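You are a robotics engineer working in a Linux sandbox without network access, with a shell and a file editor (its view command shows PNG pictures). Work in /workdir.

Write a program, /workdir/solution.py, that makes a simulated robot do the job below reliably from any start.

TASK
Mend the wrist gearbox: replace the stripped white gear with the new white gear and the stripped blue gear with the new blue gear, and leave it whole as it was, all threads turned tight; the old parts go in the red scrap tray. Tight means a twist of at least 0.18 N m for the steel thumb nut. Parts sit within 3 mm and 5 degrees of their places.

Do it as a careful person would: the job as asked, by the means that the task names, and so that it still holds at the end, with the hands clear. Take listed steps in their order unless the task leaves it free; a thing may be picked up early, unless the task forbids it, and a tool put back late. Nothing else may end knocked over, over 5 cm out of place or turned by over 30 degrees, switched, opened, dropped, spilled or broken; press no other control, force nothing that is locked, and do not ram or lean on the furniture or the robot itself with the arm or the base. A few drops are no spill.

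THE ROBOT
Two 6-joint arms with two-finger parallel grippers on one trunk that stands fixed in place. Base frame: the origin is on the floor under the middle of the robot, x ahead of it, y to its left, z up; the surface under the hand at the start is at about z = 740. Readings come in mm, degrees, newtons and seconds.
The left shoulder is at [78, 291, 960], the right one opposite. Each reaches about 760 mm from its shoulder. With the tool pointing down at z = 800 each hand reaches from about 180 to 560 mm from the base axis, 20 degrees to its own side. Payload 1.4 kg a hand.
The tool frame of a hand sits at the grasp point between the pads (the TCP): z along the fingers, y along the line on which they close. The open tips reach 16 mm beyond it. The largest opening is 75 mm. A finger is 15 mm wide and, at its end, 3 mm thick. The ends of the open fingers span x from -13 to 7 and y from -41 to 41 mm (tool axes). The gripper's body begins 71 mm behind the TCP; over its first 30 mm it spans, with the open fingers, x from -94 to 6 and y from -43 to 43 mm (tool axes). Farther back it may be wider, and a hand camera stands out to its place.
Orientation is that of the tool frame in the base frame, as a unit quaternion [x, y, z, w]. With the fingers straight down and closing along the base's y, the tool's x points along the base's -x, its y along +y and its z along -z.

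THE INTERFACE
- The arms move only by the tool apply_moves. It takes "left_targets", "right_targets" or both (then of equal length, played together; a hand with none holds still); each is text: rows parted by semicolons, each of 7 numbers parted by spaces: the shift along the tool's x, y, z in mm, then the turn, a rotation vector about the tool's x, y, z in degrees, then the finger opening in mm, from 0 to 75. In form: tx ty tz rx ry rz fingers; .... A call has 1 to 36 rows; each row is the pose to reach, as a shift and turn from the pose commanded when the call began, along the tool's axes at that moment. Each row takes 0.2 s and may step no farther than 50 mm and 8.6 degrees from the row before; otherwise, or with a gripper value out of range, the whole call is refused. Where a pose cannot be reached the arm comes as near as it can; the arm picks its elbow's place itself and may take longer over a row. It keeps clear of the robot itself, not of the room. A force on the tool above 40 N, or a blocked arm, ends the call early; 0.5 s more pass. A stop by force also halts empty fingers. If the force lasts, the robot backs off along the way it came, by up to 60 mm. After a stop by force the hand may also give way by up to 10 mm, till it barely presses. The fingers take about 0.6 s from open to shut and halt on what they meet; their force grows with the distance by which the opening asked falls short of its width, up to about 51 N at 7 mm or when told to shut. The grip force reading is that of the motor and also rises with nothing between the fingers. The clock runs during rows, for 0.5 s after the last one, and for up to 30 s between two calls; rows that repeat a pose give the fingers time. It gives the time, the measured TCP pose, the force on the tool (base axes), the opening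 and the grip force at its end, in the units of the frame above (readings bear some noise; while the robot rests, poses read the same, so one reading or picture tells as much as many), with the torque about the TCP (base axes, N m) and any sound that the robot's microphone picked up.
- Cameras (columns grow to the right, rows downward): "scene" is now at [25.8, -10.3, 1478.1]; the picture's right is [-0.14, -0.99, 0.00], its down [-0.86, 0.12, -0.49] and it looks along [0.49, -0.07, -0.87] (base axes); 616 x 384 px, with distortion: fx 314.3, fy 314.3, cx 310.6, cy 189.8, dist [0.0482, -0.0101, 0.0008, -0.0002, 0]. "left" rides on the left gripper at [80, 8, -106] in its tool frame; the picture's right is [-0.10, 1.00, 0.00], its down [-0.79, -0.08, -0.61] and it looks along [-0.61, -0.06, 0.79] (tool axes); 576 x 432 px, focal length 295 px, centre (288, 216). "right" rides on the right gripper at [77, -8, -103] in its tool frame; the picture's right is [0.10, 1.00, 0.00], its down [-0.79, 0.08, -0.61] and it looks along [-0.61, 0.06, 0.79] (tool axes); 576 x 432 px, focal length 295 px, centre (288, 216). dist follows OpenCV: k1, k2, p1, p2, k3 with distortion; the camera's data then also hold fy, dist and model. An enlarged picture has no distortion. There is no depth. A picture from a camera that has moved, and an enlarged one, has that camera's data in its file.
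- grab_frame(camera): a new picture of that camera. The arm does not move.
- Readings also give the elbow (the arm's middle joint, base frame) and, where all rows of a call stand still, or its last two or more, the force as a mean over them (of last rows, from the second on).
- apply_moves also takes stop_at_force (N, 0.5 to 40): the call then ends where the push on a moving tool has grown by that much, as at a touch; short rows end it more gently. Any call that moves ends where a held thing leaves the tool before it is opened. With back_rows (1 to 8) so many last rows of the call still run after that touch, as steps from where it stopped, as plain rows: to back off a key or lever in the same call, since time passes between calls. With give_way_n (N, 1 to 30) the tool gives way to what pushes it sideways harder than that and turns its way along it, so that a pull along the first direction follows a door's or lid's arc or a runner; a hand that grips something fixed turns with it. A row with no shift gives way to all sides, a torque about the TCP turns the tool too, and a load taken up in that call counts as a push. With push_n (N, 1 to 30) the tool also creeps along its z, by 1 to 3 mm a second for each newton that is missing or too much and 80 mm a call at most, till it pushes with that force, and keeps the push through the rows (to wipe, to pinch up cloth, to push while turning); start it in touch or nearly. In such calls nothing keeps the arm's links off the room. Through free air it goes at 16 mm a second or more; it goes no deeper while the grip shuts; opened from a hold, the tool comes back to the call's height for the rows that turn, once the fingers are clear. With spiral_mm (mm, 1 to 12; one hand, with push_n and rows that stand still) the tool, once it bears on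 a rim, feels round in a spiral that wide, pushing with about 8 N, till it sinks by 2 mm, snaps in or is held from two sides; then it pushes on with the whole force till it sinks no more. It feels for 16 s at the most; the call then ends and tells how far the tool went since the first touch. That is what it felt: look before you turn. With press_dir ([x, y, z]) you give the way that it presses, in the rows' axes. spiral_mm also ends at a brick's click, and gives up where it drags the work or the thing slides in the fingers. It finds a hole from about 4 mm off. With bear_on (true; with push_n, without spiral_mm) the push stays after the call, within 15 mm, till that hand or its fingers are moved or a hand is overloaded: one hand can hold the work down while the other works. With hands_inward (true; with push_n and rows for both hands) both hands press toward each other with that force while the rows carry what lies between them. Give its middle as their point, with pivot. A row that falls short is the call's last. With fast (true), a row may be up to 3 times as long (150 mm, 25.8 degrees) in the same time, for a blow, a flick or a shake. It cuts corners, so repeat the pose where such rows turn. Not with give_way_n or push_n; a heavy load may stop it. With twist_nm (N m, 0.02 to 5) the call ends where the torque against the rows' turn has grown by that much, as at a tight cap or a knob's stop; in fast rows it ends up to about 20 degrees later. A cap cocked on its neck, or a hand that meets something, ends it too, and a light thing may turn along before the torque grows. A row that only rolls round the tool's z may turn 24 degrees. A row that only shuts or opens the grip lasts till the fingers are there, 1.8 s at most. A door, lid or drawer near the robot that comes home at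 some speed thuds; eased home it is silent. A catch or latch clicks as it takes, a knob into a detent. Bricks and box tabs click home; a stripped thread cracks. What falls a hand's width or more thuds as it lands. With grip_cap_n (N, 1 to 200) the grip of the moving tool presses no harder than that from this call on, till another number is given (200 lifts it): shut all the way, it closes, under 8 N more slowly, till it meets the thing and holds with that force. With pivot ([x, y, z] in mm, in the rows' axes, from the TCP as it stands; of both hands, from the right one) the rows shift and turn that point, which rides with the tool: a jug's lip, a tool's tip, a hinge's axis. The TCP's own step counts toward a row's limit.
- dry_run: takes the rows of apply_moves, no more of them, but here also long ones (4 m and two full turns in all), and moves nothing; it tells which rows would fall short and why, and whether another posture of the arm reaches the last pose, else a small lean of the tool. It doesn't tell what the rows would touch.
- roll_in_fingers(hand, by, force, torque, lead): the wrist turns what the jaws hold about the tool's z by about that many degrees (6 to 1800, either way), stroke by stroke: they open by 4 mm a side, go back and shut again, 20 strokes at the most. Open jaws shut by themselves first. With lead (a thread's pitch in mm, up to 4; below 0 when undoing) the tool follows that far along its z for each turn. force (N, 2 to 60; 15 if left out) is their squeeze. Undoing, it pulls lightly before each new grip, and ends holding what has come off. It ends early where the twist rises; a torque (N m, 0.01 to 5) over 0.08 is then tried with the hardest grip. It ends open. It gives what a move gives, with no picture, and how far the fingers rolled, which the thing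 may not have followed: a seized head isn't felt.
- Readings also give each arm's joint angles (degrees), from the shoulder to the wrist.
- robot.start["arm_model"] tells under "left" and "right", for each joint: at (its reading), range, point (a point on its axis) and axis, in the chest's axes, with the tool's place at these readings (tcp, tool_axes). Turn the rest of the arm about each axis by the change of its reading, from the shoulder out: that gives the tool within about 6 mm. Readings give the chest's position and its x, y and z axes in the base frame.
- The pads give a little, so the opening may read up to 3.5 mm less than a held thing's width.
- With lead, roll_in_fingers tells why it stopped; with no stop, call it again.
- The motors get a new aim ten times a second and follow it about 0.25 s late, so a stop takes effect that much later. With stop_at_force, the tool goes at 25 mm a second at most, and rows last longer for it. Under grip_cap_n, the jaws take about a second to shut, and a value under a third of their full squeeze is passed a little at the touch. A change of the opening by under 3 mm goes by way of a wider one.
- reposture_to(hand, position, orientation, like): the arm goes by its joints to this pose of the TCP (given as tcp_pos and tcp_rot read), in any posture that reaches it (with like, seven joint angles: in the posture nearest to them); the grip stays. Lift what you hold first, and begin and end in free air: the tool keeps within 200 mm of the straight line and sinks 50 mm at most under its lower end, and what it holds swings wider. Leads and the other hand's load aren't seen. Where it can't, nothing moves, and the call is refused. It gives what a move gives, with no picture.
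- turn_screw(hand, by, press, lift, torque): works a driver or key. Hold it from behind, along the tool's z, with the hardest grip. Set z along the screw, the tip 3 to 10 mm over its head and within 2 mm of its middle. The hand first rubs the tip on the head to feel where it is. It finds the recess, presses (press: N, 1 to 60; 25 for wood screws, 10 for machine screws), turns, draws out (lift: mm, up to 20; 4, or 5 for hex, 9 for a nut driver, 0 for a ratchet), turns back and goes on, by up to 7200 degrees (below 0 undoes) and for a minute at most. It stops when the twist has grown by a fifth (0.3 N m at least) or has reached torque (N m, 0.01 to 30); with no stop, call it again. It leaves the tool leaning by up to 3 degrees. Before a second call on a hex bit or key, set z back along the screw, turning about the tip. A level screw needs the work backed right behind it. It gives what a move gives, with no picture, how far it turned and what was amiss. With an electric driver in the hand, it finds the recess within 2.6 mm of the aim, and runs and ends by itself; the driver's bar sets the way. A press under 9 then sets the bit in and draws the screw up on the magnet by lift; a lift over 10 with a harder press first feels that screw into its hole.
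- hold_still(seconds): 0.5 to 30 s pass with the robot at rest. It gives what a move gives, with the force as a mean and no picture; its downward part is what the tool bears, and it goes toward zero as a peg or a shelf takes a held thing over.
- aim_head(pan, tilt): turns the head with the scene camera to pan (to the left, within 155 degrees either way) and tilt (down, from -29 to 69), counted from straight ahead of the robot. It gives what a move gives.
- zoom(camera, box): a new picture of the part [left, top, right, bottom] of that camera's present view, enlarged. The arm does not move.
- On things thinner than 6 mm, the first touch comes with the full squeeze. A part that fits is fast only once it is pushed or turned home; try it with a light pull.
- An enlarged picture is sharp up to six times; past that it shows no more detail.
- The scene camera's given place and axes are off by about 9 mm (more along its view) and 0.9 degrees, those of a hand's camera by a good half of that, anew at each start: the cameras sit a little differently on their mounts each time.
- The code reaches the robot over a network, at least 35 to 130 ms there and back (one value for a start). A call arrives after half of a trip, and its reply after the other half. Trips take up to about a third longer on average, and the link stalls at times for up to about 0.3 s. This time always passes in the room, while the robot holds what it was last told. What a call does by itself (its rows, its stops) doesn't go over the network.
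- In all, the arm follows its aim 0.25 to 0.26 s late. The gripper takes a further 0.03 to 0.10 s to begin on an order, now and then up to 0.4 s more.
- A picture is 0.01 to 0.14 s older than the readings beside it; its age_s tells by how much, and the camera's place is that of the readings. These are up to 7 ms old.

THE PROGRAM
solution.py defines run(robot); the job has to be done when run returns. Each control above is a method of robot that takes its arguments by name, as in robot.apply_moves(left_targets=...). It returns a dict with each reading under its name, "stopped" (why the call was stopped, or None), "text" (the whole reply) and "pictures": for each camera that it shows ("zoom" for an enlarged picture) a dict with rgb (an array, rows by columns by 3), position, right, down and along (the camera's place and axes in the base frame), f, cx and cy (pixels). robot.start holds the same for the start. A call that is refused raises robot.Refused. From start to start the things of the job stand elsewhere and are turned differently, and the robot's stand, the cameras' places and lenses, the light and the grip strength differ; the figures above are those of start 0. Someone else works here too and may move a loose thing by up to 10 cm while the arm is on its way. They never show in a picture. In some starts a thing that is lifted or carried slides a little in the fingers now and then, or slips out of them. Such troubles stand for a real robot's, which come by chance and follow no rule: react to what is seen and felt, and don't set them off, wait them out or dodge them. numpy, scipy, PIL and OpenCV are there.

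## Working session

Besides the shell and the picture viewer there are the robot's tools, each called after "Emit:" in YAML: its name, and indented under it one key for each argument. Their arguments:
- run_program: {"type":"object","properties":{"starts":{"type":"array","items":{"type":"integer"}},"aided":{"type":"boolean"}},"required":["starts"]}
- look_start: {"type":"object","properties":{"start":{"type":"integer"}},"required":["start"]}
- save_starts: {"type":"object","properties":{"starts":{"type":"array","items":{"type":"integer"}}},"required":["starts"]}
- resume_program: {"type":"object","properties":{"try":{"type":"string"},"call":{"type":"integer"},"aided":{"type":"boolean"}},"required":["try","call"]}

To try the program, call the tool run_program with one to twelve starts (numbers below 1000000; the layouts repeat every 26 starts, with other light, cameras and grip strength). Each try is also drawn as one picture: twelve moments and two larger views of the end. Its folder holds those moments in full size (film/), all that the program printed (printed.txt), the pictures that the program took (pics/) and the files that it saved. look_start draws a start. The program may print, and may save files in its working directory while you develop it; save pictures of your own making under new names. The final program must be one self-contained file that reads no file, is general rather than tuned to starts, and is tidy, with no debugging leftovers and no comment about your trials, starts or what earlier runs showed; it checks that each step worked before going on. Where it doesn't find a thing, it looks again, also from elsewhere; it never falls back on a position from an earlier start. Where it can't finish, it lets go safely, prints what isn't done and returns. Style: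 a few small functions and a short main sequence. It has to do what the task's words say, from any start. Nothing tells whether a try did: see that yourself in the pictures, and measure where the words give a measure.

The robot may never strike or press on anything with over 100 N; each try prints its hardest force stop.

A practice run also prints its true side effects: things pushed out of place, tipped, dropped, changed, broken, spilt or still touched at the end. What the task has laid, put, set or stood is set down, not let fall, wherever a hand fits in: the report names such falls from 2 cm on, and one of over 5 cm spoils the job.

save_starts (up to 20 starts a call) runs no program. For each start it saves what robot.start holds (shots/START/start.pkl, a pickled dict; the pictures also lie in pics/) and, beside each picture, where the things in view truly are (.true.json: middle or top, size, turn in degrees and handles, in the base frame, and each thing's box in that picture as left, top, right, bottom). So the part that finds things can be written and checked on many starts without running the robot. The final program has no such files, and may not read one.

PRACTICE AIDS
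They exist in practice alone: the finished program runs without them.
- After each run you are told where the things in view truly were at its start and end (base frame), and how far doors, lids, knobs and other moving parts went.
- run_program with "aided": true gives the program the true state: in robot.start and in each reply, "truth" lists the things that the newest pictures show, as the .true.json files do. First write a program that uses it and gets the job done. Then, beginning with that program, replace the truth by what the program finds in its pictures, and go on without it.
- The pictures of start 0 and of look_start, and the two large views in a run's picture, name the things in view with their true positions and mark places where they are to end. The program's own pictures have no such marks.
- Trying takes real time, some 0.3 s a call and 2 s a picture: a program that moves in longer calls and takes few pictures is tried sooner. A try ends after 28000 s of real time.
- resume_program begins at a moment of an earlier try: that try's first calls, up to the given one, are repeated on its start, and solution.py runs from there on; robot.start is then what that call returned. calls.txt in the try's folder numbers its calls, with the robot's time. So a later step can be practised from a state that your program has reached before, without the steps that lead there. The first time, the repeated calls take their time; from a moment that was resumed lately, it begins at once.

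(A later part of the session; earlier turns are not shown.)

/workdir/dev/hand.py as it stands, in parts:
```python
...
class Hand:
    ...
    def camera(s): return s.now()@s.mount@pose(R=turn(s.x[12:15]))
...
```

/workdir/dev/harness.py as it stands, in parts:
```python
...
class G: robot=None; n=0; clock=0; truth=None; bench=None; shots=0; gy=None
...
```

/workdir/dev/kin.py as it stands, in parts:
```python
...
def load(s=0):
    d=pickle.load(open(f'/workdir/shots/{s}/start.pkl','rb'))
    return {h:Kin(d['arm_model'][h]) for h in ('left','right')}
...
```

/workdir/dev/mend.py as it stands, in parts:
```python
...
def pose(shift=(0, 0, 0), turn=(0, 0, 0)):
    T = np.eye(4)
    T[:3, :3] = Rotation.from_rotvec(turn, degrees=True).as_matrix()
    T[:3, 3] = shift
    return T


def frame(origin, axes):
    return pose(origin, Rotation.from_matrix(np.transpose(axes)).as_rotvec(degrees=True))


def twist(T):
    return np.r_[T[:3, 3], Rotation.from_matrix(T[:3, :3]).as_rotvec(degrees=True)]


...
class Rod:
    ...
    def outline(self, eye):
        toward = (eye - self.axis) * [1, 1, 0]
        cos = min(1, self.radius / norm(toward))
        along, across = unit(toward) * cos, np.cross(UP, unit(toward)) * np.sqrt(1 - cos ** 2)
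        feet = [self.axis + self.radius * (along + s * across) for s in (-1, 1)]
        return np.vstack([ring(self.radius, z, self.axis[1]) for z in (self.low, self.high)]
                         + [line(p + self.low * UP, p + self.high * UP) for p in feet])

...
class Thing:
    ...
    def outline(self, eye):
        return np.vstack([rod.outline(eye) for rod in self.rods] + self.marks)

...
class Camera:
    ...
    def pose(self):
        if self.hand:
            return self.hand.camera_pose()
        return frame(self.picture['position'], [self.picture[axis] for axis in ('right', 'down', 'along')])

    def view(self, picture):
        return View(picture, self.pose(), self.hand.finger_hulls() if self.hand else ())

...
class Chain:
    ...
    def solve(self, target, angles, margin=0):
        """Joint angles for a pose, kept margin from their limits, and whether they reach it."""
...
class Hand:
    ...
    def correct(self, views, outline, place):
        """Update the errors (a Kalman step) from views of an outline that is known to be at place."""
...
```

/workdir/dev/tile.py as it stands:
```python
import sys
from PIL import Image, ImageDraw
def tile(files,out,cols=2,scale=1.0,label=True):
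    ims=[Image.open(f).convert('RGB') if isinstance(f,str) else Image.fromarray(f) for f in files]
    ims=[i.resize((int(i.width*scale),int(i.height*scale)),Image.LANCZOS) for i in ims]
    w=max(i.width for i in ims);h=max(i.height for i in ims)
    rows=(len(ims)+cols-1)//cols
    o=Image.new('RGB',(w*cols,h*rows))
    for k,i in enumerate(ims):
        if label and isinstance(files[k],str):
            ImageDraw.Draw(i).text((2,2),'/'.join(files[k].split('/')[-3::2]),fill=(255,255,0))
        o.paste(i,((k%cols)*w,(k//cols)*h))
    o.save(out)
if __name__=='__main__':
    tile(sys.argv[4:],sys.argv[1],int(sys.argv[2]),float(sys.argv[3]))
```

Emit:
run_program:
  starts: [0,57]
  aided: true

```text
start 0: the program ran to its end; ended at 845 s after 466 calls; force stops 0; side effects: none; picture: runs/021_start0/film.png
truly, at the start (base frame, mm): white gear middle [495.0, 230.0, 759.0], turned -79.0 degrees; blue gear middle [401.0, 212.0, 755.0], turned -150.0 degrees; brass gear middle [490.0, 18.0, 809.0], turned -90.0 degrees; bearing bar middle [490.0, 50.0, 824.0], turned -90.0 degrees; steel thumb nut middle [490.0, 138.0, 835.0], turned -90.0 degrees; steel thumb nut middle [490.0, -38.0, 835.0], turned -90.0 degrees; stripped white gear middle [490.0, 82.0, 800.0], turned -90.0 degrees; stripped blue gear middle [490.0, 50.0, 804.0], turned -90.0 degrees; red scrap tray top [490.0, -240.0, 744.0], turned -90.0 degrees; red scrap tray middle [490.0, -240.0, 754.0], turned -90.0 degrees; leaflet middle [683.0, 128.0, 873.0], turned -99.0 degrees
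truly, at the end (base frame, mm): white gear middle [490.0, 82.0, 800.0], turned -80.0 degrees; blue gear middle [490.0, 50.0, 805.0], turned -127.0 degrees; brass gear middle [490.0, 19.0, 809.0], turned -101.0 degrees; bearing bar middle [490.0, 50.0, 824.0], turned -90.0 degrees; steel thumb nut middle [490.0, 138.0, 835.0], turned 51.0 degrees; steel thumb nut middle [490.0, -38.0, 835.0], turned 41.0 degrees; stripped white gear middle [491.0, -271.0, 763.0], turned -106.0 degrees; stripped blue gear middle [490.0, -213.0, 759.0], turned -91.0 degrees; red scrap tray top [490.0, -240.0, 744.0], turned -90.0 degrees; red scrap tray middle [490.0, -240.0, 754.0], turned -90.0 degrees
156 the fingers do not get down to the stripped blue gear
186 the fingers do not get down to the stripped white gear
195 the fingers do not get down to the stripped white gear
204 the fingers do not get down to the stripped white gear
213 the fingers do not get down to the stripped white gear
463 done

start 57: the program ran to its end; ended at 537 s after 298 calls; force stops 0; side effects: none; picture: runs/021_start57/film.png
truly, at the start (base frame, mm): white gear middle [565.0, 20.0, 759.0], turned 180.0 degrees; blue gear middle [433.0, 227.0, 755.0], turned -168.0 degrees; brass gear middle [490.0, -182.0, 809.0], turned -90.0 degrees; bearing bar middle [490.0, -150.0, 824.0], turned -90.0 degrees; steel thumb nut middle [490.0, -62.0, 835.0], turned -90.0 degrees; steel thumb nut middle [490.0, -238.0, 835.0], turned -90.0 degrees; stripped white gear middle [490.0, -119.0, 800.0], turned -90.0 degrees; stripped blue gear middle [490.0, -150.0, 804.0], turned -90.0 degrees; red scrap tray top [490.0, -440.0, 744.0], turned -90.0 degrees; red scrap tray middle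 [490.0, -440.0, 754.0], turned -90.0 degrees
truly, at the end (base frame, mm): white gear middle [565.0, 20.0, 759.0], turned 180.0 degrees; blue gear middle [433.0, 227.0, 755.0], turned -168.0 degrees; brass gear middle [329.0, -148.0, 750.0], turned -60.0 degrees; bearing bar middle [404.0, -226.0, 744.0], turned -90.0 degrees; steel thumb nut middle [373.0, -88.0, 747.0], turned 103.0 degrees; steel thumb nut middle [374.0, -28.0, 747.0], turned 129.0 degrees; stripped white gear middle [489.0, -469.0, 763.0], turned -121.0 degrees; stripped blue gear middle [488.0, -409.0, 759.0], turned -121.0 degrees; red scrap tray top [490.0, -440.0, 744.0], turned -90.0 degrees; red scrap tray middle [490.0, -440.0, 754.0], turned -90.0 degrees
196 the fingers missed the new white gear
210 the fingers missed the new white gear
224 the fingers missed the new white gear
238 the fingers missed the new white gear
253 the fingers missed the new white gear
267 the fingers missed the new white gear
282 the fingers missed the new white gear
296 the fingers missed the new white gear
296 STOPPED in step 9 fit the new white gear Stuck('the new white gear cannot be brought to the gearbox')
```

```bash
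cd /workdir; grep -v '   \. ' runs/021_start0/log.txt | sed -n '20,400p' | grep -v -E '> (put|release|line_up|slide_on|set_down|draw_off|install|lay_aside)' | cut -c1-170 | sed 's/  */ /g' | head -120
```

```text
 62 145 < pull_off left thumb nut to seat [0. 0. 6. 0. 0. 0.]
 62 145 ==== STEP 2 lay the left thumb nut aside real 176
 66 149 see left left thumb nut 0.52 [370.6 21.2 786.3] lean [-0.2 -0.9] d [ 0.9 -1.2 -0.1 0. -1.1 -0. ] est-true [-0.3 -3.9 1.8]
 70 155 see left left thumb nut 0.72 [370.8 19.9 742.2] lean [-0.4 -0.3] d [ 0.1 0.2 0.5 -0.7 -0.1 0.1] est-true [-1. -5.2 2.7]
 70 155 ==== STEP 3 unscrew the right thumb nut real 192
 70 155 > approach 1
 76 161 orient left 0.71 d [-1.1 1.6 -4. 0.3 0.3 -0. ] off [-10.3 2.5 -3.9 -1.5 2.5 -0.1]
 81 168 > spin 1 6.6
 100 264 > pull_off
 102 266 < pull_off right thumb nut to seat [0. 0. 6. 0. 0. 0.]
 102 266 ==== STEP 4 lay the right thumb nut aside real 316
 106 271 see left right thumb nut 0.69 [361.7 81.4 742.1] lean [ 0.3 -1.7] d [ 0.7 -1.6 0.3 0.4 -1.5 -0. ] est-true [-1.3 -2.8 1.6]
 110 275 see left right thumb nut 0.73 [362.6 80.5 740.7] lean [-0.1 -0.2] d [ 0.8 -1.1 0.5 -0.5 1.3 0.1] est-true [-1.2 -3.7 1.2]
 110 275 ==== STEP 5 take the bearing bar off real 327
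 110 275 > pick bearing bar table
 116 280 orient left 0.71 d [ 0.3 1. 0.4 0.2 -0. 0.3] off [-10.9 2.5 -1.2 -2. 2.1 0.7]
 119 287 < draw_off bearing bar to seat [ 0.2 -0.1 25.1 0.3 0.3 0. ]
 123 291 see left bearing bar 0.80 [305.9 -41.4 787.1] lean [-0.3 -0.1] d [-1.1 -0.1 -0.8 -0.5 -0.4 -0. ] est-true [-0.8 -3.6 2.1]
 127 297 see left bearing bar 0.87 [309. -40.5 741.7] lean [-0.9 -0.2] d [ 0.3 -1.1 -1.6 -1.1 -0.3 -0.1] est-true [-1.7 -5.7 1.7]
 127 297 ==== STEP 6 take the brass gear off real 356
 127 297 > pick brass gear table
 134 308 orient right 0.64 d [ 0.9 -0.8 0.4 -0.1 -0.1 -0. ] off [-9.1 -0.3 2.6 0.8 -0.6 0.2]
 138 316 < draw_off brass gear to seat [-1.4 -0.2 33.8 -0.4 0.2 0.1]
 143 321 see right brass gear 0.69 [382.8 -60. 783.2] lean [-0.5 1.5] d [-0.8 -0.2 0.2 -0.1 1.2 -0.1] est-true [-0.6 -1. 1.2]
 147 328 see right brass gear 0.69 [383.6 -59.4 742.1] lean [-0.3 0.8] d [-0.2 1.1 0.2 0.1 -0.1 0.1] est-true [-2. 0.5 2.1]
 147 328 ==== STEP 7 scrap the stripped blue gear real 391
 147 328 > pick stripped blue gear tray
 153 335 orient right 0.71 d [-1.1 0.6 -0.6 -0.1 -0. 0.3] off [-10.2 0.7 1.5 0.7 -0.5 0.4]
 156 340 PRINT the fingers do not get down to the stripped blue gear
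 156 340 > pick stripped blue gear tray
 162 345 orient right 0.70 d [ 1.1 -0.7 0.9 0. -0.2 -0.2] off [-9.2 0. 2.5 0.8 -0.7 0.3]
 165 352 < draw_off stripped blue gear to seat [-0.4 -0.9 44.3 -0. -0. 0. ]
 165 352 > check_tray right
 169 356 see right red scrap tray 0.82 [ 480.1 -243.8 740.8] lean [-0.3 0.7] d [-0.9 -2.1 0.8 -0.3 0.7 -0.1] est-true [-1.2 -0.7 0.5]
 173 360 see right stripped blue gear 0.57 [ 478.5 -218.6 791. ] lean [0.4 0.8] d [ 0.2 -0.5 1.1 0.2 1. -4.5] est-true [ 0.3 -1.7 0.5]
 177 366 see right stripped blue gear 0.69 [ 481. -216.9 744.4] lean [-0. 0.8] d [ 0.1 -0.8 0.3 -0.1 1. -0.5] est-true [-0.3 -0.9 -0.1]
 177 366 ==== STEP 8 scrap the stripped white gear real 442
 177 366 > pick stripped white gear tray
 183 373 orient right 0.71 d [-1.2 0.3 -1.1 -0.2 0.1 0.2] off [-10.7 0.5 1.5 0.6 -0.5 0.4]
 186 377 PRINT the fingers do not get down to the stripped white gear
 186 377 > pick stripped white gear tray
 192 382 orient right 0.51 d [-4.5 -2.6 -7.1 -0.3 1.3 0.5] off [-15.2 -2.1 -5.5 0.3 0.8 0.9]
 195 386 PRINT the fingers do not get down to the stripped white gear
 195 386 > pick stripped white gear tray
 201 392 orient right 0.48 d [ 1.6 1.9 3.9 0.4 -0.7 -0.1] off [-13.6 -0.1 -1.8 0.6 0.1 0.8]
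 204 397 PRINT the fingers do not get down to the stripped white gear
 204 397 > pick stripped white gear tray
 210 402 orient right 0.71 d [ 2.5 1.9 3.7 0.5 -0.8 -0.4] off [-11.2 1.7 1.8 1.1 -0.7 0.4]
 213 406 PRINT the fingers do not get down to the stripped white gear
 213 406 > pick stripped white gear tray
 219 411 orient right 0.47 d [-1.1 -1.9 -2.6 -0.5 0.5 0. ] off [-12.2 -0.2 -0.7 0.7 -0.3 0.4]
 223 420 < draw_off stripped white gear to seat [ 1.2 1.9 56.8 0.1 -0.1 0. ]
 223 420 > check_tray right
 228 425 see right red scrap tray 0.87 [ 485. -245.3 744.6] lean [-0.1 0.5] d [ 5. -1.5 4.6 -0.1 0.5 -0.2] est-true [ 3.7 -2.2 4.3]
 232 429 see right stripped white gear 0.57 [ 478.6 -279.6 788.6] lean [-0.3 1.1] d [-3. -1.5 -2.8 -0.1 0.7 1. ] est-true [ 4.5 -3.6 2.5]
 236 435 see right stripped white gear 0.67 [ 486.4 -275.7 747.1] lean [0. 0.7] d [-0.4 0.8 0.2 -0.1 0.9 -0.9] est-true [ 4.2 -1.8 3.1]
 236 435 ==== STEP 9 fit the new white gear real 521
 236 435 > pick new white gear gearbox
 242 445 see left new white gear 0.68 [484.7 230.3 739.4] lean [0.6 0.1] d [-1.9 5.1 -0.6 0.6 0.1 0.3] est-true [-2.3 3.1 -0.6]
 249 454 see left new white gear 0.66 [479.2 86. 845.4] lean [ 1.2 -0. ] d [ 0.7 4.8 -0.3 1.1 0.1 1.4] est-true [-0.7 1.6 -0.6]
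 251 454 orient left 0.66 d [ 0.1 -1.2 0.2 -0.1 -0.1 0. ] off [-10.8 0.9 -1.9 -2. 1.8 0.2]
 258 462 < line_up new white gear to seat [ -0.4 0.8 49.9 0.1 0. -88.6]
 261 468 < slide_on new white gear to seat [ -1.7 -0.3 -0.2 -0.6 0. -85.9]
 264 471 see left new white gear 0.70 [480.4 77. 781.3] lean [0. 0.] d [ 0.3 -1.2 0.5 0.4 -0.3 -0.1] est-true [-1.4 -1. 0.3]
 264 471 ==== STEP 10 fit the new blue gear real 561
 264 471 > pick new blue gear gearbox
 269 476 see left new blue gear 0.71 [391.2 208.3 740. ] lean [ 0.4 -0. ] d [-2. 0.4 -0. 0.4 -0. -0. ] est-true [-1.7 -0.9 -0.5]
 276 485 see left new blue gear 0.67 [478.1 49.1 848.6] lean [ 0.4 -0.2] d [-0.2 0.4 0.2 0.4 -0.1 0. ] est-true [-0.7 0. 0.1]
 278 485 orient left 0.67 d [ 0.6 1. -0. 0.1 -0. 0. ] off [-10. 2.2 -2.7 -1.8 1.9 0.3]
 283 491 < line_up new blue gear to seat [ 0.2 -0.1 41.6 -0.2 -0.3 -60.2]
 284 495 < slide_on new blue gear to seat [ -0.5 -0.1 -1.1 0.2 0.1 -60.5]
 287 498 see left new blue gear 0.69 [481.3 46.2 790. ] lean [0.1 0.2] d [ 0.1 -0.7 1.1 -0.1 0.3 -0.2] est-true [-0.4 -0.8 0.5]
 287 498 ==== STEP 11 fit the brass gear real 597
 287 498 > pick brass gear gearbox
 291 503 see left brass gear 0.70 [384.9 -62. 741.1] lean [-0.1 0.1] d [ 1.4 -2.6 1.1 -0.1 0.1 0.1] est-true [-0.7 -2.1 1.1]
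 298 512 see left brass gear 0.68 [480. 16.4 847. ] lean [0.4 0.2] d [-0.3 0.2 -0.1 0. 0. -0.3] est-true [ 0.3 -0.7 -0. ]
 300 512 orient left 0.51 d [-0.5 0.4 -0.5 0.1 0.1 -0.1] off [-10.7 3.1 -2.5 -1.6 2.2 0.2]
 307 520 < line_up brass gear to seat [ -0.3 0.3 33.3 0.1 -0.1 -15. ]
 310 526 < slide_on brass gear to seat [ -0.5 0.4 -1. -0.5 0.1 -12.1]
 313 528 see left brass gear 0.68 [481.2 15. 798.6] lean [ 0. -0.2] d [-0.1 -1. 0.6 0.5 -0.4 0.3] est-true [-0.6 -1.1 -0.4]
 313 528 ==== STEP 12 fit the bearing bar real 640
 313 528 > pick bearing bar gearbox
 318 533 see left bearing bar 0.87 [308.6 -39.4 740.5] lean [-0.7 -0.1] d [-0.4 1.1 0.5 -0.7 -0.1 -0.1] est-true [-2.1 -4.6 0.5]
 325 542 see left bearing bar 0.82 [430.6 47.6 859.3] lean [-0.5 -0.5] d [-1.9 1.1 0.1 -0.7 -0.6 0. ] est-true [-1.2 -0.5 -0.7]
 327 542 orient left 0.56 d [ 1. 0.2 0.1 -0. -0.2 0.1] off [-10.5 2.5 -0.9 -1.7 2. 0.7]
 334 550 < line_up bearing bar to seat [-0. -0.5 24.6 0. -0. 0. ]
 335 553 < slide_on bearing bar to seat [-0. -0. -1. -0.1 0.1 0.1]
 338 556 see left bearing bar 0.70 [482.3 46. 818.7] lean [-0.1 0. ] d [ 0.5 -1. -0.4 -0. -0.1 0.1] est-true [ 0.5 -1. -1.3]
 338 556 ==== STEP 13 put the left thumb nut on real 674
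 338 556 > pick left thumb nut gearbox
 343 561 see left left thumb nut 0.77 [371.4 23.4 740.6] lean [-0.1 -0.1] d [ 0.6 3.5 0.6 -0.1 -0.1 0. ] est-true [-0.4 -1.8 1.1]
 350 570 see left left thumb nut 0.62 [481.1 134.1 859.2] lean [-0.3 -0.5] d [ 0.2 -0.2 -0.5 -0.1 -0.6 0. ] est-true [ 0.2 0.1 -1.3]
 352 570 orient left 0.66 d [-0.1 -1. 0.9 -0.1 -0.1 -0.1] off [-10.4 1.1 -0.5 -2.2 1.4 0.2]
 359 578 < line_up left thumb nut to seat [-0.7 0. 14.8 -0.1 0.2 60. ]
 360 580 < slide_on left thumb nut to seat [ 0.1 0.7 5.7 -0. -0.1 60.1]
 363 582 see left left thumb nut 0.76 [482.1 136.2 835.2] lean [ 0.2 -0.2] d [ 0.1 0.5 1.5 0.2 -0.1 0. ] est-true [0.2 1.1 1.7]
 363 582 ==== STEP 14 tighten the left thumb nut real 707
 363 582 > approach -1
 368 586 orient left 0.69 d [-0.2 -0.2 -0.2 0.1 -0. -0.1] off [-10.6 0.8 -0.7 -2.1 1.3 0. ]
 372 592 > spin -1 5.9
 389 674 > tighten
 393 685 > tighten
 401 694 ==== STEP 15 put the right thumb nut on real 846
 401 694 > pick right thumb nut gearbox
 406 700 see left right thumb nut 0.75 [363.9 81.9 740.7] lean [-0.2 -0.3] d [ 1.3 1.4 0.7 -0.2 -0.3 -0. ] est-true [ 0.1 -2.3 1.2]
 413 709 see left right thumb nut 0.60 [482.6 -42. 855. ] lean [-0. -0.1] d [ 0.3 -0.4 -0.4 -0.3 -0.3 0. ] est-true [-0.1 -2. 0.5]
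 415 709 orient left 0.62 d [ 0.3 1.6 -0.9 0.2 0.1 0.1] off [-9.3 4.1 -4.3 -1.2 2.2 0.1]
 422 717 < line_up right thumb nut to seat [ 0.5 -0.3 15.4 0.1 0.1 74.7]
 423 718 < slide_on right thumb nut to seat [ 0.5 0.5 6.2 -0. 0. 74.8]
 426 721 see left right thumb nut 0.68 [480.8 -40.6 832.9] lean [0.2 0.1] d [-1.4 -0.1 -1.4 0.2 0.1 0. ] est-true [-0.9 0.4 -0.6]
 426 721 ==== STEP 16 tighten the right thumb nut real 879
 426 721 > approach -1
 432 731 orient right 0.71 d [-1. 2.2 -0.3 0.2 -0.2 0.4] off [-10. 1.8 2.6 0.9 -0.8 0.8]
 436 737 > spin -1 5.9
 453 820 > tighten
 457 831 > tighten
 463 839 PRINT done
 466 845 end real 1025
```

View /workdir/runs/021_start0/film.png

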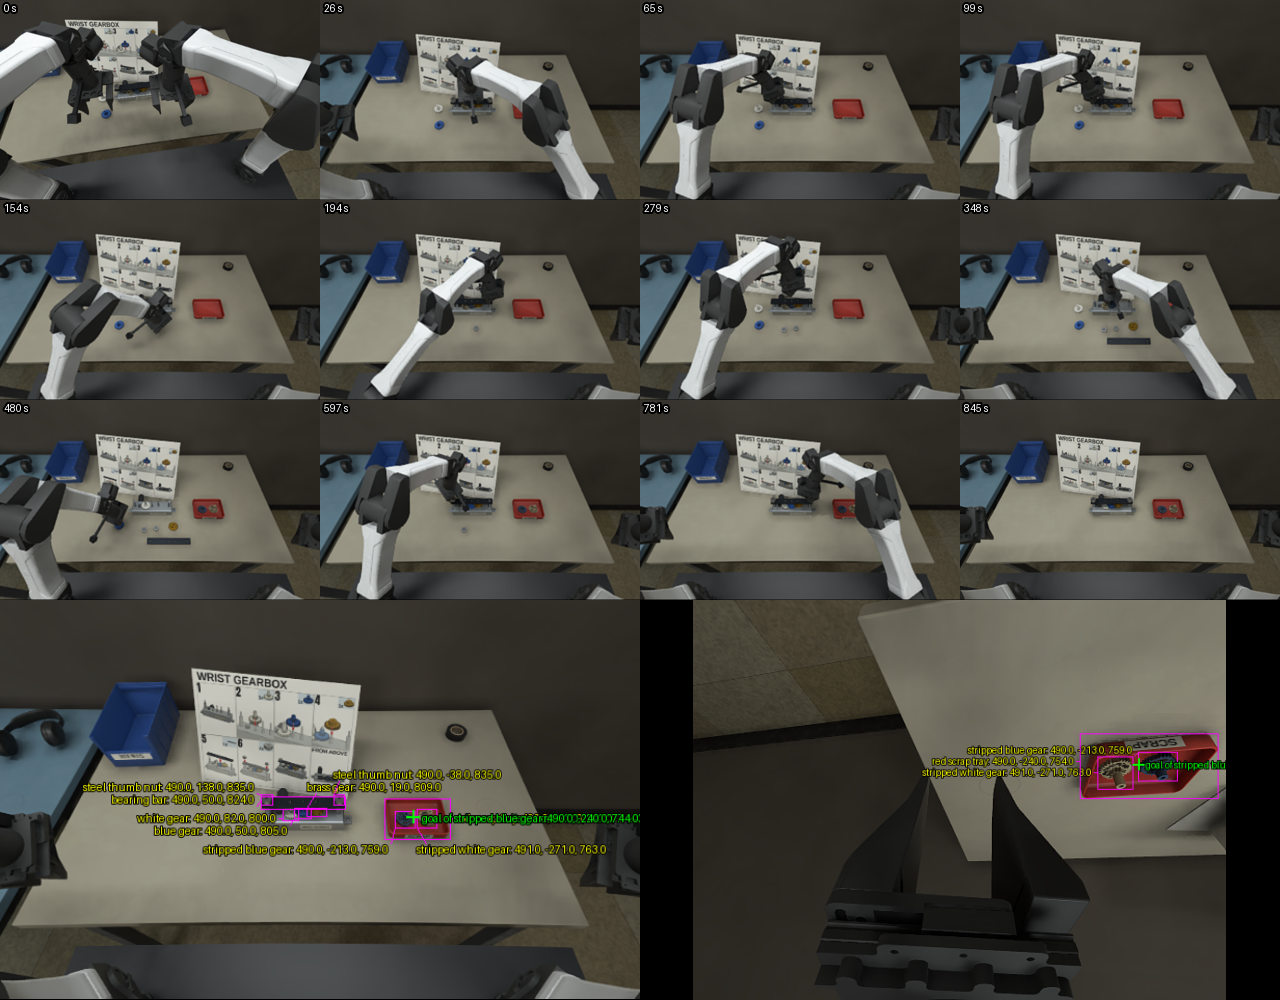

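```bash
cd /workdir; awk '$1>=150 && $1<=165 || $1>=183 && $1<=196 || $1>=219 && $1<=223' runs/021_start0/log.txt | cut -c1-330 | sed 's/  */ /g'; echo; awk '$1>=180 && $1<=211' runs/021_start57/log.txt | cut -c1-260 | sed 's/  */ /g'; python3 dev/tile.py /tmp/a.png 3 1 runs/021_start0/ov/{0183,0192,0201,0210,0219,0300}.jpg
```

```text
 150 334 . r app 4 -135 9 47 11 1 28 25 => [480.9 37.7 902.7] o 25.7 F [ 3. 3. -1.] Mz 0.02 right hand out of reach, approached as far as the arm can: row 4 (row 4: the arm can't take that pose from this posture; short by 5.0 mm and 1.0 degrees)
 151 335 . r app 2 10 1 28 -0 -0 -0 25 => [485.2 41.9 877.3] o 25.7 F [3. 2. 0.] Mz 0.04 
 153 335 orient right 0.71 d [-1.1 0.6 -0.6 -0.1 -0. 0.3] off [-10.2 0.7 1.5 0.7 -0.5 0.4]
 154 337 . r app 10 16 0 46 0 0 0 25 {'stop_at_force': 8} => [483.2 42.1 869.4] o 25.7 F [ 0. -1. -1.] Mz 0.02 stopped in row 3 (right hand): the force on the tool changed by as much as was asked; the commanded pose now lies on the row's line, as far along as the tool got
 155 338 . r app 10 12 2 44 1 -0 1 25 {'stop_at_force': 8} => [483.9 42.7 866.3] o 25.7 F [-0. -1. -2.] Mz 0.0 stopped in row 3 (right hand): the force on the tool changed by as much as was asked; the commanded pose now lies on the row's line, as far along as the tool got
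 156 340 . r app 9 12 2 41 1 0 1 25 {'stop_at_force': 8} => [483.3 42.5 857.1] o 25.7 F [-0. -0. -0.] Mz -0.01 stopped in row 4 (right hand): the force on the tool changed by as much as was asked; the commanded pose now lies on the row's line, as far along as the tool got
 156 340 PRINT the fingers do not get down to the stripped blue gear
 156 340 > pick stripped blue gear tray
 157 342 . r app 2 -17 -1 -43 -0 0 0 25 => [483.5 42.1 906.8] o 25.7 F [-1. -2. 2.] Mz -0.01 
 158 342 . r rep 1 => [482.4 41.2 904.6] o 25.7 F [ 4. 2. -1.] Mz 0.01 
 159 343 . r app 1 -1 2 4 0 0 1 25 => [482.5 41.4 904.1] o 25.7 F [ 3. 3. -1.] Mz 0.01 right hand out of reach, approached as far as the arm can: row 1 (row 1: the arm can't take that pose from this posture; short by 4.0 mm and 1.0 degrees)
 160 345 . r app 2 10 1 28 -0 -0 -0 25 => [483.4 43.3 875.3] o 25.7 F [-7. -5. 0.] Mz 0.0 
 162 345 orient right 0.70 d [ 1.1 -0.7 0.9 0. -0.2 -0.2] off [-9.2 0. 2.5 0.8 -0.7 0.3]
 163 348 . r app 11 19 2 47 -0 0 -0 25 {'stop_at_force': 8} => [484.1 44.5 827.3] o 25.7 F [ 1. -0. 1.] Mz -0.02 
 164 349 . r app 1 0 0 0 -0 0 0 0 => [484.6 45. 826.6] o 11.3 F [-3. -2. -0.] Mz 0.0 
 164 349 > draw_off right stripped blue gear
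 165 352 . r app 10 -17 -0 -43 -0 0 0 0 {'stop_at_force': 20} => [483.6 43.6 870.8] o 11.3 F [-2. -2. 0.] Mz 0.01 
 165 352 < draw_off stripped blue gear to seat [-0.4 -0.9 44.3 -0. -0. 0. ]
 165 352 > put right tray
 165 352 > check_tray right
 183 373 orient right 0.71 d [-1.2 0.3 -1.1 -0.2 0.1 0.2] off [-10.7 0.5 1.5 0.6 -0.5 0.4]
 184 374 . r app 11 23 0 48 -0 -0 0 25 {'stop_at_force': 8} => [484.2 75.8 870.5] o 25.4 F [1. 1. 0.] Mz 0.02 stopped in row 2 (right hand): the force on the tool changed by as much as was asked; the commanded pose now lies on the row's line, as far along as the tool got
 185 376 . r app 11 21 1 47 0 -1 1 25 {'stop_at_force': 8} => [484.3 76.1 870. ] o 25.4 F [ 0. 1. -0.] Mz 0.03 stopped in row 2 (right hand): the force on the tool changed by as much as was asked; the commanded pose now lies on the row's line, as far along as the tool got
 186 377 . r app 11 21 1 46 0 -0 0 25 {'stop_at_force': 8} => [484.7 76.5 869.8] o 25.4 F [-2. -1. 0.] Mz -0.04 stopped in row 2 (right hand): the force on the tool changed by as much as was asked; the commanded pose now lies on the row's line, as far along as the tool got
 186 377 PRINT the fingers do not get down to the stripped white gear
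 186 377 > pick stripped white gear tray
 187 379 . r app 2 -15 -0 -29 -0 -0 -0 25 => [482.4 74.9 897.8] o 25.4 F [ 1. -0. -2.] Mz -0.01 
 188 380 . r rep 1 => [482.6 74.7 897.7] o 25.4 F [-2. -4. -1.] Mz 0.0 
 189 381 . r app 1 -4 0 -3 -0 -1 0 25 => [484.9 75.4 901.8] o 25.4 F [ 0. -1. 0.] Mz -0.03 
 190 382 . r app 2 13 1 26 0 -0 -0 25 => [486.7 76.8 874.4] o 25.4 F [-6. -6. -1.] Mz -0.06 
 192 382 orient right 0.51 d [-4.5 -2.6 -7.1 -0.3 1.3 0.5] off [-15.2 -2.1 -5.5 0.3 0.8 0.9]
 193 384 . r app 10 16 3 44 0 -1 0 25 {'stop_at_force': 8} => [486.7 77.7 856.8] o 25.4 F [-1. -1. -0.] Mz -0.02 stopped in row 6 (right hand): the force on the tool changed by as much as was asked; the commanded pose now lies on the row's line, as far along as the tool got
 194 385 . r app 7 10 2 29 0 -1 0 25 {'stop_at_force': 8} => [487. 78. 855.5] o 25.4 F [-1. -2. -0.] Mz 0.0 stopped in row 2 (right hand): the force on the tool changed by as much as was asked; the commanded pose now lies on the row's line, as far along as the tool got
 195 386 . r app 6 10 1 27 0 -1 0 25 {'stop_at_force': 8} => [488.6 78.6 844.2] o 25.4 F [-5. -6. 0.] Mz 0.01 stopped in row 5 (right hand): the force on the tool changed by as much as was asked; the commanded pose now lies on the row's line, as far along as the tool got
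 195 386 PRINT the fingers do not get down to the stripped white gear
 195 386 > pick stripped white gear tray
 196 389 . r app 3 -31 -0 -58 0 -0 -0 25 => [487.1 76.5 909.8] o 25.4 F [-3. -2. 0.] Mz 0.0 
 219 411 orient right 0.47 d [-1.1 -1.9 -2.6 -0.5 0.5 0. ] off [-12.2 -0.2 -0.7 0.7 -0.3 0.4]
 220 415 . r app 11 21 3 47 -0 -1 0 25 {'stop_at_force': 8} => [487.9 77.3 830. ] o 25.4 F [-1. -1. 0.] Mz 0.03 stopped in row 11 (right hand): the force on the tool changed by as much as was asked; the commanded pose now lies on the row's line, as far along as the tool got
 221 416 . r app 2 4 1 7 -0 -0 0 25 {'stop_at_force': 8} => [486.7 77.4 820.7] o 25.4 F [ 0. -1. 0.] Mz -0.01 
 222 417 . r app 1 0 0 -0 -0 -0 -0 0 => [486.5 77.2 820.5] o 11.7 F [1. 2. 1.] Mz 0.01 
 222 417 > draw_off right stripped white gear
 223 420 . r app 12 -26 -1 -49 -0 -0 0 0 {'stop_at_force': 20} => [486.8 77.8 877.3] o 11.7 F [-3. -2. -0.] Mz -0.02 
 223 420 < draw_off stripped white gear to seat [ 1.2 1.9 56.8 0.1 -0.1 0. ]
 223 420 > put right tray
 223 420 > check_tray right

 180 365 . r app 2 -13 1 -42 -0 -0 0 0 => [ 438.1 -449.3 896.9] o 11.5 F [ 0. 0. -2.] Mz -0.01 
 181 366 . r app 2 -46 1 13 0 -0 -0 0 => [ 482.6 -460.9 899. ] o 11.5 F [-5. 2. 0.] Mz 0.04 
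 182 367 . r app 4 21 -2 72 -0 0 0 0 => [ 485.7 -462.3 824. ] o 11.5 F [-0. 0. 1.] Mz 0.03 
 183 367 see right stripped white gear 0.58 [ 468. -465.9 788.7] lean [0. 0.5] d [-0.9 -0.1 -0.3 -0.2 0.4 -2.7] est-true [-4.6 -1.1 -2.3]
 184 371 . r app 14 15 -2 53 -1 -0 -2 0 {'stop_at_force': 7} => [ 486.3 -462.6 776.9] o 11.4 F [-1. 0. -0.] Mz -0.02 stopped in row 14 (right hand): the force on the tool changed by as much as was asked; the commanded pose now lies on the row's line, as 
 184 371 > release right tray
 185 372 . r app 1 0 -0 0 0 0 -0 25 => [ 486.3 -462.9 776.9] o 25.3 F [0. 0. 1.] Mz 0.0 
 186 373 . r app 4 -14 2 -43 -0 0 0 25 => [ 487.4 -462.1 819.5] o 25.3 F [ 1. -0. -1.] Mz 0.01 
 187 373 see right stripped white gear 0.75 [ 469.1 -465.1 742.6] lean [-0.1 0.4] d [ 0.9 0.5 0.8 -0.2 0.2 -0.3] est-true [-5.5 -1.3 -1.4]
 187 373 ==== STEP 9 fit the new white gear real 454
 187 373 > pick new white gear gearbox
 188 375 . r app 3 -24 3 -76 0 0 -0 25 => [ 486.7 -462.7 900.2] o 25.3 F [-0. 0. -1.] Mz -0.01 
 189 376 . r rep 1 => [ 486.7 -462.9 899.9] o 25.3 F [ 2. -1. 1.] Mz -0.02 
 190 379 . r app 12 50 470 5 -15 -4 -39 35 => [547.9 -31.7 894.7] o 35.4 F [ 2. 2. -0.] Mz 0.0 right hand out of reach, approached as far as the arm can: row 12 (row 12: the arm can't take that pose from this posture; short by 36.0 mm and 3.0 degrees)
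 191 381 . r app 4 30 -2 72 0 -0 0 35 => [555.6 -27.2 824.5] o 35.4 F [-9. -4. 1.] Mz 0.0 
 192 381 see right new white gear 0.77 [546.3 24.6 732.3] lean [-0.5 0.8] d [ 2.4 1.1 -7.7 -0.5 0.8 0. ] est-true [ 1. -1.4 -7.7]
 193 382 . r app 1 6 -1 22 0 -0 0 25 => [553.5 -28.4 799.1] o 25.3 F [-4. -2. 1.] Mz 0.03 
 194 384 . r app 6 11 -1 28 0 -0 -0 25 {'stop_at_force': 8} => [554.1 -28.6 769.5] o 25.3 F [-1. -0. 1.] Mz -0.02 
 195 385 . r app 1 0 0 0 0 -0 0 0 => [553.7 -29.3 768.2] o 0.0 F [ 0. 0. -0.] Mz -0.03 
 196 386 . r app 1 0 -0 0 0 -0 0 25 => [554.7 -29.1 767.8] o 25.1 F [-3. -1. 0.] Mz 0.0 
 196 386 PRINT the fingers missed the new white gear
 196 386 > pick new white gear gearbox
 196 386 > find new white gear
 197 387 . r app 5 -52 4 -120 0 0 0 25 => [551.1 -31.4 879.4] o 25.1 F [ 3. 1. -1.] Mz 0.06 right hand out of reach, approached as far as the arm can: row 5 (row 5: the arm can't take that pose from this posture; short by 10.0 mm and 0.0 degrees)
 198 392 . r app 20 418 -275 -241 16 -2 42 25 => [ 234.5 -481.1 933.5] o 25.1 F [-1. 2. -0.] Mz -0.04 
 203 393 see scene new white gear 0.76 [547.2 23.7 735.1] lean [-0.1 0.8] d [ 3.2 -0.3 -4.9 -0.1 0.8 0.1] est-true [ 1.9 -2.4 -4.9]
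 204 399 . r app 14 -96 526 130 -16 3 -42 35 => [548.1 -32.7 883.6] o 34.9 F [-5. -3. -1.] Mz 0.0 
 205 401 . r app 4 30 -2 72 0 -0 0 35 => [550.9 -31.5 808.9] o 34.9 F [-4. -1. 1.] Mz -0.03 
 206 401 see right new white gear 0.77 [547.7 24.8 739.5] lean [-0. 0.1] d [ 3.8 1.3 -0.5 -0. 0.1 -0.1] est-true [ 2.2 -1.3 -0.5]
 207 402 . r app 1 2 -1 16 -0 -0 0 25 => [554.6 -30.2 793.9] o 25.1 F [-4. -2. -1.] Mz 0.0 
 208 404 . r app 6 11 -1 28 0 -0 0 25 {'stop_at_force': 8} => [554.6 -28.9 765. ] o 25.1 F [1. 1. 1.] Mz 0.02 
 209 405 . r app 1 0 0 -0 0 -0 -0 0 => [554.5 -28.9 764.9] o 0.0 F [1. 0. 1.] Mz 0.0 
 210 406 . r app 1 0 0 -0 0 -0 -0 25 => [554.4 -28.9 764.8] o 25.1 F [0. 0. 0.] Mz -0.01 
 210 406 PRINT the fingers missed the new white gear
 210 406 > pick new white gear gearbox
 210 406 > find new white gear
 211 408 . r app 5 -54 4 -122 0 -0 -0 25 => [549.8 -32.5 892.4] o 25.1 F [ 3. 2. -2.] Mz -0.02 
```

View /tmp/a.png

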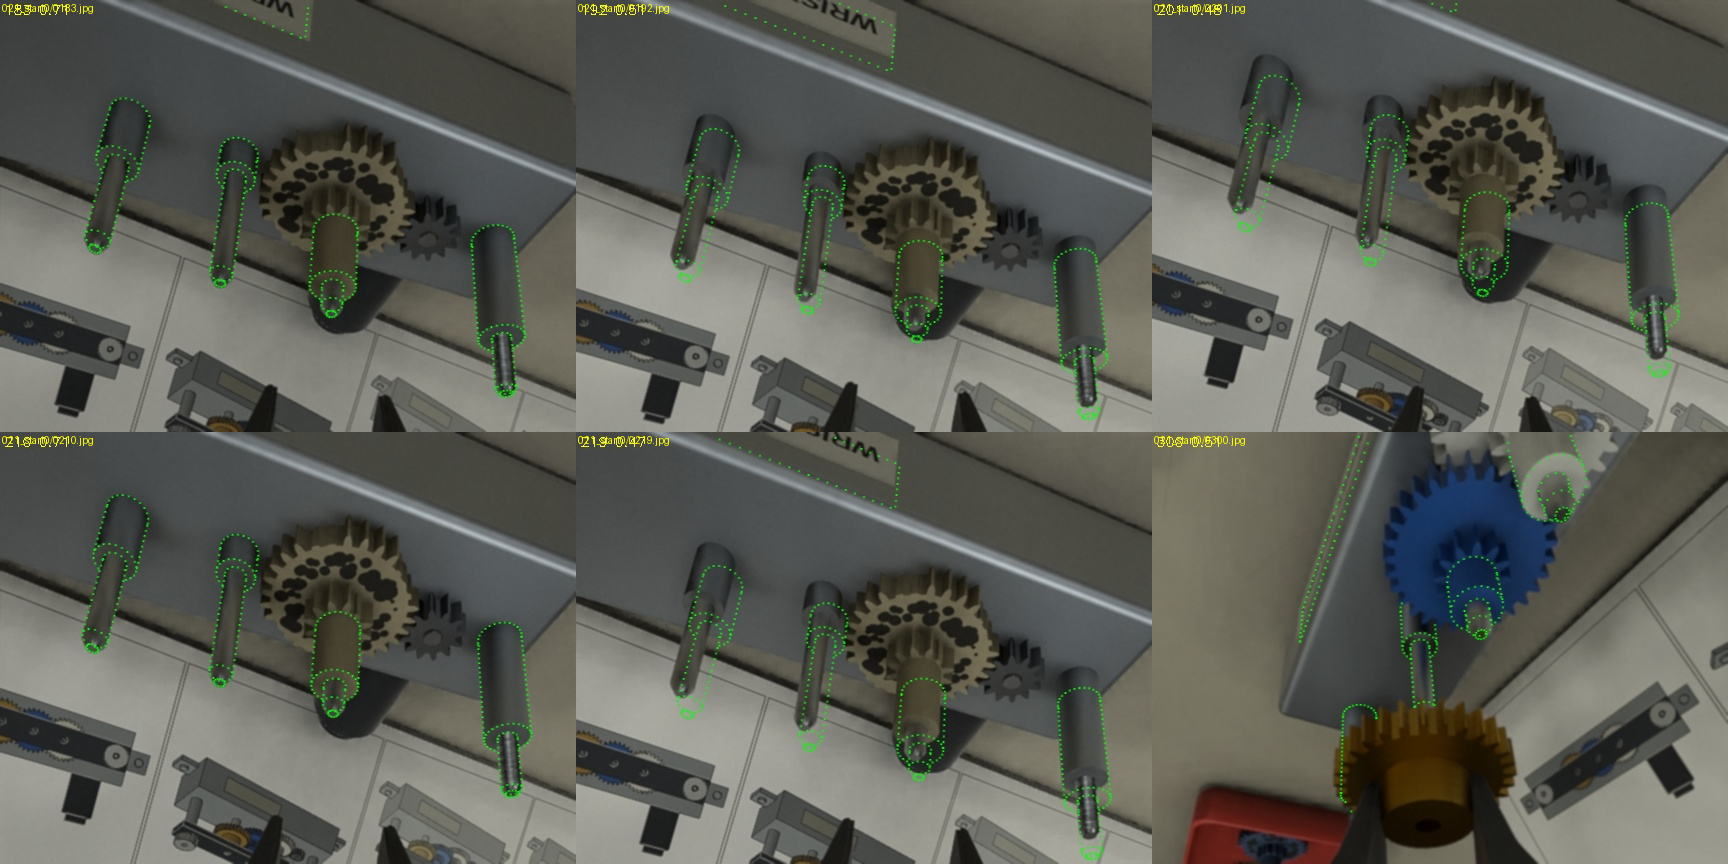

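```bash
cd /workdir; ls runs/021_start0/pics | wc -l; ls runs/021_start0/pics | sed -n '100,112p'; python3 - <<'E'
import json,glob,numpy as np
fs=sorted(glob.glob('/workdir/runs/021_start0/pics/*.json'))
fs=[f for f in fs if 'true' not in f]
print(json.load(open(fs[30])))
prev=None
for f in fs:
    d=json.load(open(f))
    p=np.array(d['position'])
    if prev is not None and 0.05<np.linalg.norm(p-prev)<12: print(f[-22:],np.round(p-prev,1),d.get('age_s'))
    prev=p
E
```

```text
188
225_right.png
226_zoom.json
226_zoom.png
235_right.json
235_right.png
236_zoom.json
236_zoom.png
244_right.json
244_right.png
245_zoom.json
245_zoom.png
254_right.json
254_right.png
{'position': [297.8, 177.7, 828.9], 'right': [0.8211, 0.5622, 0.0988], 'down': [0.2159, -0.4661, 0.858], 'along': [0.5284, -0.6832, -0.5042], 'f': 1089.8, 'cx': 251.1, 'cy': 236.3, 'age_s': 0.118}
rt0/pics/021_zoom.json [ 0.1  0.  -0.1] 0.092
rt0/pics/089_zoom.json [ 0.7 -1.1  1.3] 0.107
rt0/pics/095_zoom.json [0.  0.1 0. ] 0.122
rt0/pics/157_zoom.json [3.9 0.1 1. ] 0.111
rt0/pics/179_zoom.json [ 0.1 -0.4  0.4] 0.108
rt0/pics/185_zoom.json [-0.1 -0.1 -0.1] 0.098
t0/pics/193_right.json [-2.1  3.8 -1.2] 0.099
rt0/pics/194_zoom.json [0.  0.  0.1] 0.095
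rt0/pics/210_zoom.json [ 5.3 -5.4 -4.1] 0.099
t0/pics/225_right.json [ 0.5  0.9 -0.6] 0.096
rt0/pics/226_zoom.json [-0.1 -0.2 -0.1] 0.116
t0/pics/235_right.json [2.1 1.6 5.1] 0.109
rt0/pics/236_zoom.json [0.6 0.6 0.9] 0.095
t0/pics/244_right.json [-1.2  1.5 -2.7] 0.119
rt0/pics/245_zoom.json [-0.1 -0.1  0. ] 0.096
t0/pics/254_right.json [-2.3 -4.1 -2.6] 0.1
rt0/pics/255_zoom.json [0.2 0.2 0.3] 0.106
rt0/pics/273_zoom.json [ 4.   4.6 -0.2] 0.108
rt0/pics/353_zoom.json [-2.1 -4.  -8.5] 0.108
rt0/pics/460_left.json [0.  0.  0.1] 0.125
```

```bash
cd /workdir; df -h . | tail -1; cat > /tmp/t.py <<'E'
import sys;sys.path.insert(0,'/workdir/dev')
import os;os.chdir('/tmp')
import harness,mend
from harness import *
from PIL import Image
D='/workdir/runs/021_start0/'
def pic(n):
    d=json.load(open(D+'pics/%s.json'%n));d['rgb']=np.array(Image.open(D+'pics/%s.png'%n))[...,:3];return d
def cam(p): return frame(p['position'],[p[a] for a in('right','down','along')])
st=pickle.load(open('/workdir/shots/0/start.pkl','rb'))
nom=inv(pose(st['right_tcp_pos'],Rotation.from_quat(st['right_tcp_rot']).as_rotvec(degrees=True)))@cam(st['pictures']['right'])
for a,b_ in((225,226),(235,236),(244,245),(254,255)):
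    b,*_=pickle.load(open(D+'ck08.pkl','rb'));G.bench=b;h=b.hands[1]
    w,z=pic('%d_right'%a),pic('%d_zoom'%b_)
    rd=cam(w)@inv(nom);ang,ok=h.chain.solve(rd,h.chain.rest)
    h.reply=dict(h.reply);h.reply['right_tcp_pos']=rd[:3,3];h.reply['right_tcp_rot']=Rotation.from_matrix(rd[:3,:3]).as_quat();h.reply['right_joint angles']=np.insert(ang,2,0);h.reply['right_opening']=25.4
    views=[h.camera.view(w),h.camera.view(z)];ol=b.outline(b.box,b.box.pose,views[0].eye)
    _r=mend.refine
    def rf(vs,o,T,*x):
        r=_r(vs,o,T,*x);print('    ',len(vs),'%.2f'%r[1],twist(inv(b.box.pose)@T),twist(inv(b.box.pose)@r[0]));return r
    mend.refine=rf
    print(a,rd[:3,3],ang);h.correct(views,ol,b.box.pose);mend.refine=_r
E
python3 /tmp/t.py
```

```text
/dev/vda        252G  2.5G   79G   4% /
225 [486.2  76.8 874.2] [ 43.4  62.1  35.9  57.3 103.3  25.8]
     1 0.68 [13.   7.8  6.9  2.4 -2.4  0.9] [ 8.1  5.3  8.7  1.  -1.2 -0.2]
     1 0.68 [12.6  7.4  7.   2.1 -2.2  0.7] [ 8.1  5.3  8.7  1.  -1.2 -0.2]
     1 0.68 [12.1  7.7  6.9  2.2 -1.8  1.4] [ 8.1  5.3  8.7  1.  -1.2 -0.2]
     1 0.68 [12.2  8.   6.9  2.6 -1.7  0.9] [ 8.1  5.3  8.7  1.  -1.2 -0.2]
     1 0.68 [12.2  7.2  7.6  1.9 -2.4  0.9] [ 8.1  5.3  8.7  1.  -1.2 -0.2]
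     1 0.68 [11.3  8.   7.7  2.6 -1.7  1.2] [ 8.1  5.3  8.7  1.  -1.2 -0.2]
     2 0.51 [ 8.1  5.3  8.7  1.  -1.2 -0.2] [ 8.2  5.2  8.6  1.  -1.2 -0.2]
235 [489.3  77.4 881. ] [ 43.5  62.5  33.8  58.3 104.   26. ]
     1 0.68 [ 7.8  1.9  2.9  0.5 -1.9  0.2] [ 4.4  1.8  4.3  0.4 -0.6 -0.2]
     1 0.68 [ 6.8  2.2  3.1  0.7 -1.2  0.9] [ 4.4  1.8  4.3  0.4 -0.6 -0.2]
     1 0.68 [ 6.8  1.6  2.7  0.2 -1.  -0.2] [ 4.4  1.8  4.3  0.4 -0.6 -0.2]
     1 0.68 [ 5.4  2.3  3.3  0.8 -0.2  0.5] [ 4.4  1.8  4.3  0.4 -0.6 -0.2]
     1 0.68 [ 7.3  1.5  3.6  0.1 -2.1  0.4] [ 4.4  1.8  4.3  0.4 -0.6 -0.2]
     1 0.68 [ 6.4  2.   3.6  0.6 -1.4  0.4] [ 4.4  1.8  4.3  0.4 -0.6 -0.2]
     2 0.47 [ 4.4  1.8  4.3  0.4 -0.6 -0.2] [ 4.6  1.7  4.2  0.4 -0.6 -0.3]
244 [488.5  79.3 878.7] [ 43.7  63.4  32.4  59.1 104.   26.3]
     1 0.69 [ 2.7  0.1  1.4 -0.3 -1.1 -0.3] [ 1.   0.   1.4 -0.  -0.1 -0.1]
     1 0.69 [ 2.2  0.4  1.7 -0.  -0.9 -0.2] [ 1.   0.   1.4 -0.  -0.1 -0.1]
     1 0.69 [ 3.2  0.   1.7 -0.4 -1.8 -0.1] [ 1.   0.   1.4 -0.  -0.1 -0.1]
     1 0.69 [ 1.3  0.4  1.8  0.  -0.2 -0.5] [ 1.   0.   1.4 -0.  -0.1 -0.1]
     1 0.69 [ 4.   0.5  1.1  0.1 -2.   0. ] [ 1.   0.   1.4 -0.  -0.1 -0.1]
     1 0.69 [ 2.6 -0.3  1.9  0.3 -1.   0.3] [ 1.   0.   1.4 -0.  -0.1 -0.1]
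     2 0.71 [ 1.   0.   1.4 -0.  -0.1 -0.1] [ 0.8 -0.1  1.3 -0.1  0.1 -0.1]
254 [484.9  75.3 873.8] [ 43.5  62.6  34.9  58.5 103.6  25.9]
     1 0.66 [10.9  5.1  6.5  1.3 -2.5  1.3] [ 7.   4.9  8.1  0.9 -1.1 -0.2]
     1 0.66 [10.4  5.8  5.6  1.9 -1.3  1.1] [ 7.   4.9  8.1  0.9 -1.1 -0.2]
     1 0.66 [10.5  5.9  6.   1.  -2.1  0.5] [ 7.   4.9  8.1  0.9 -1.1 -0.2]
     1 0.66 [10.4  7.   5.5  2.  -1.6  0.6] [ 7.   4.9  8.1  0.9 -1.1 -0.2]
     1 0.66 [10.8  7.4  5.4  2.3 -1.8  0.8] [ 7.   4.9  8.1  0.9 -1.1 -0.2]
     1 0.66 [10.1  6.7  6.1  1.8 -1.8  0.8] [ 7.   4.9  8.1  0.9 -1.1 -0.2]
     2 0.47 [ 7.   4.9  8.1  0.9 -1.1 -0.2] [ 7.2  4.7  7.9  0.8 -1.1 -0.2]
```

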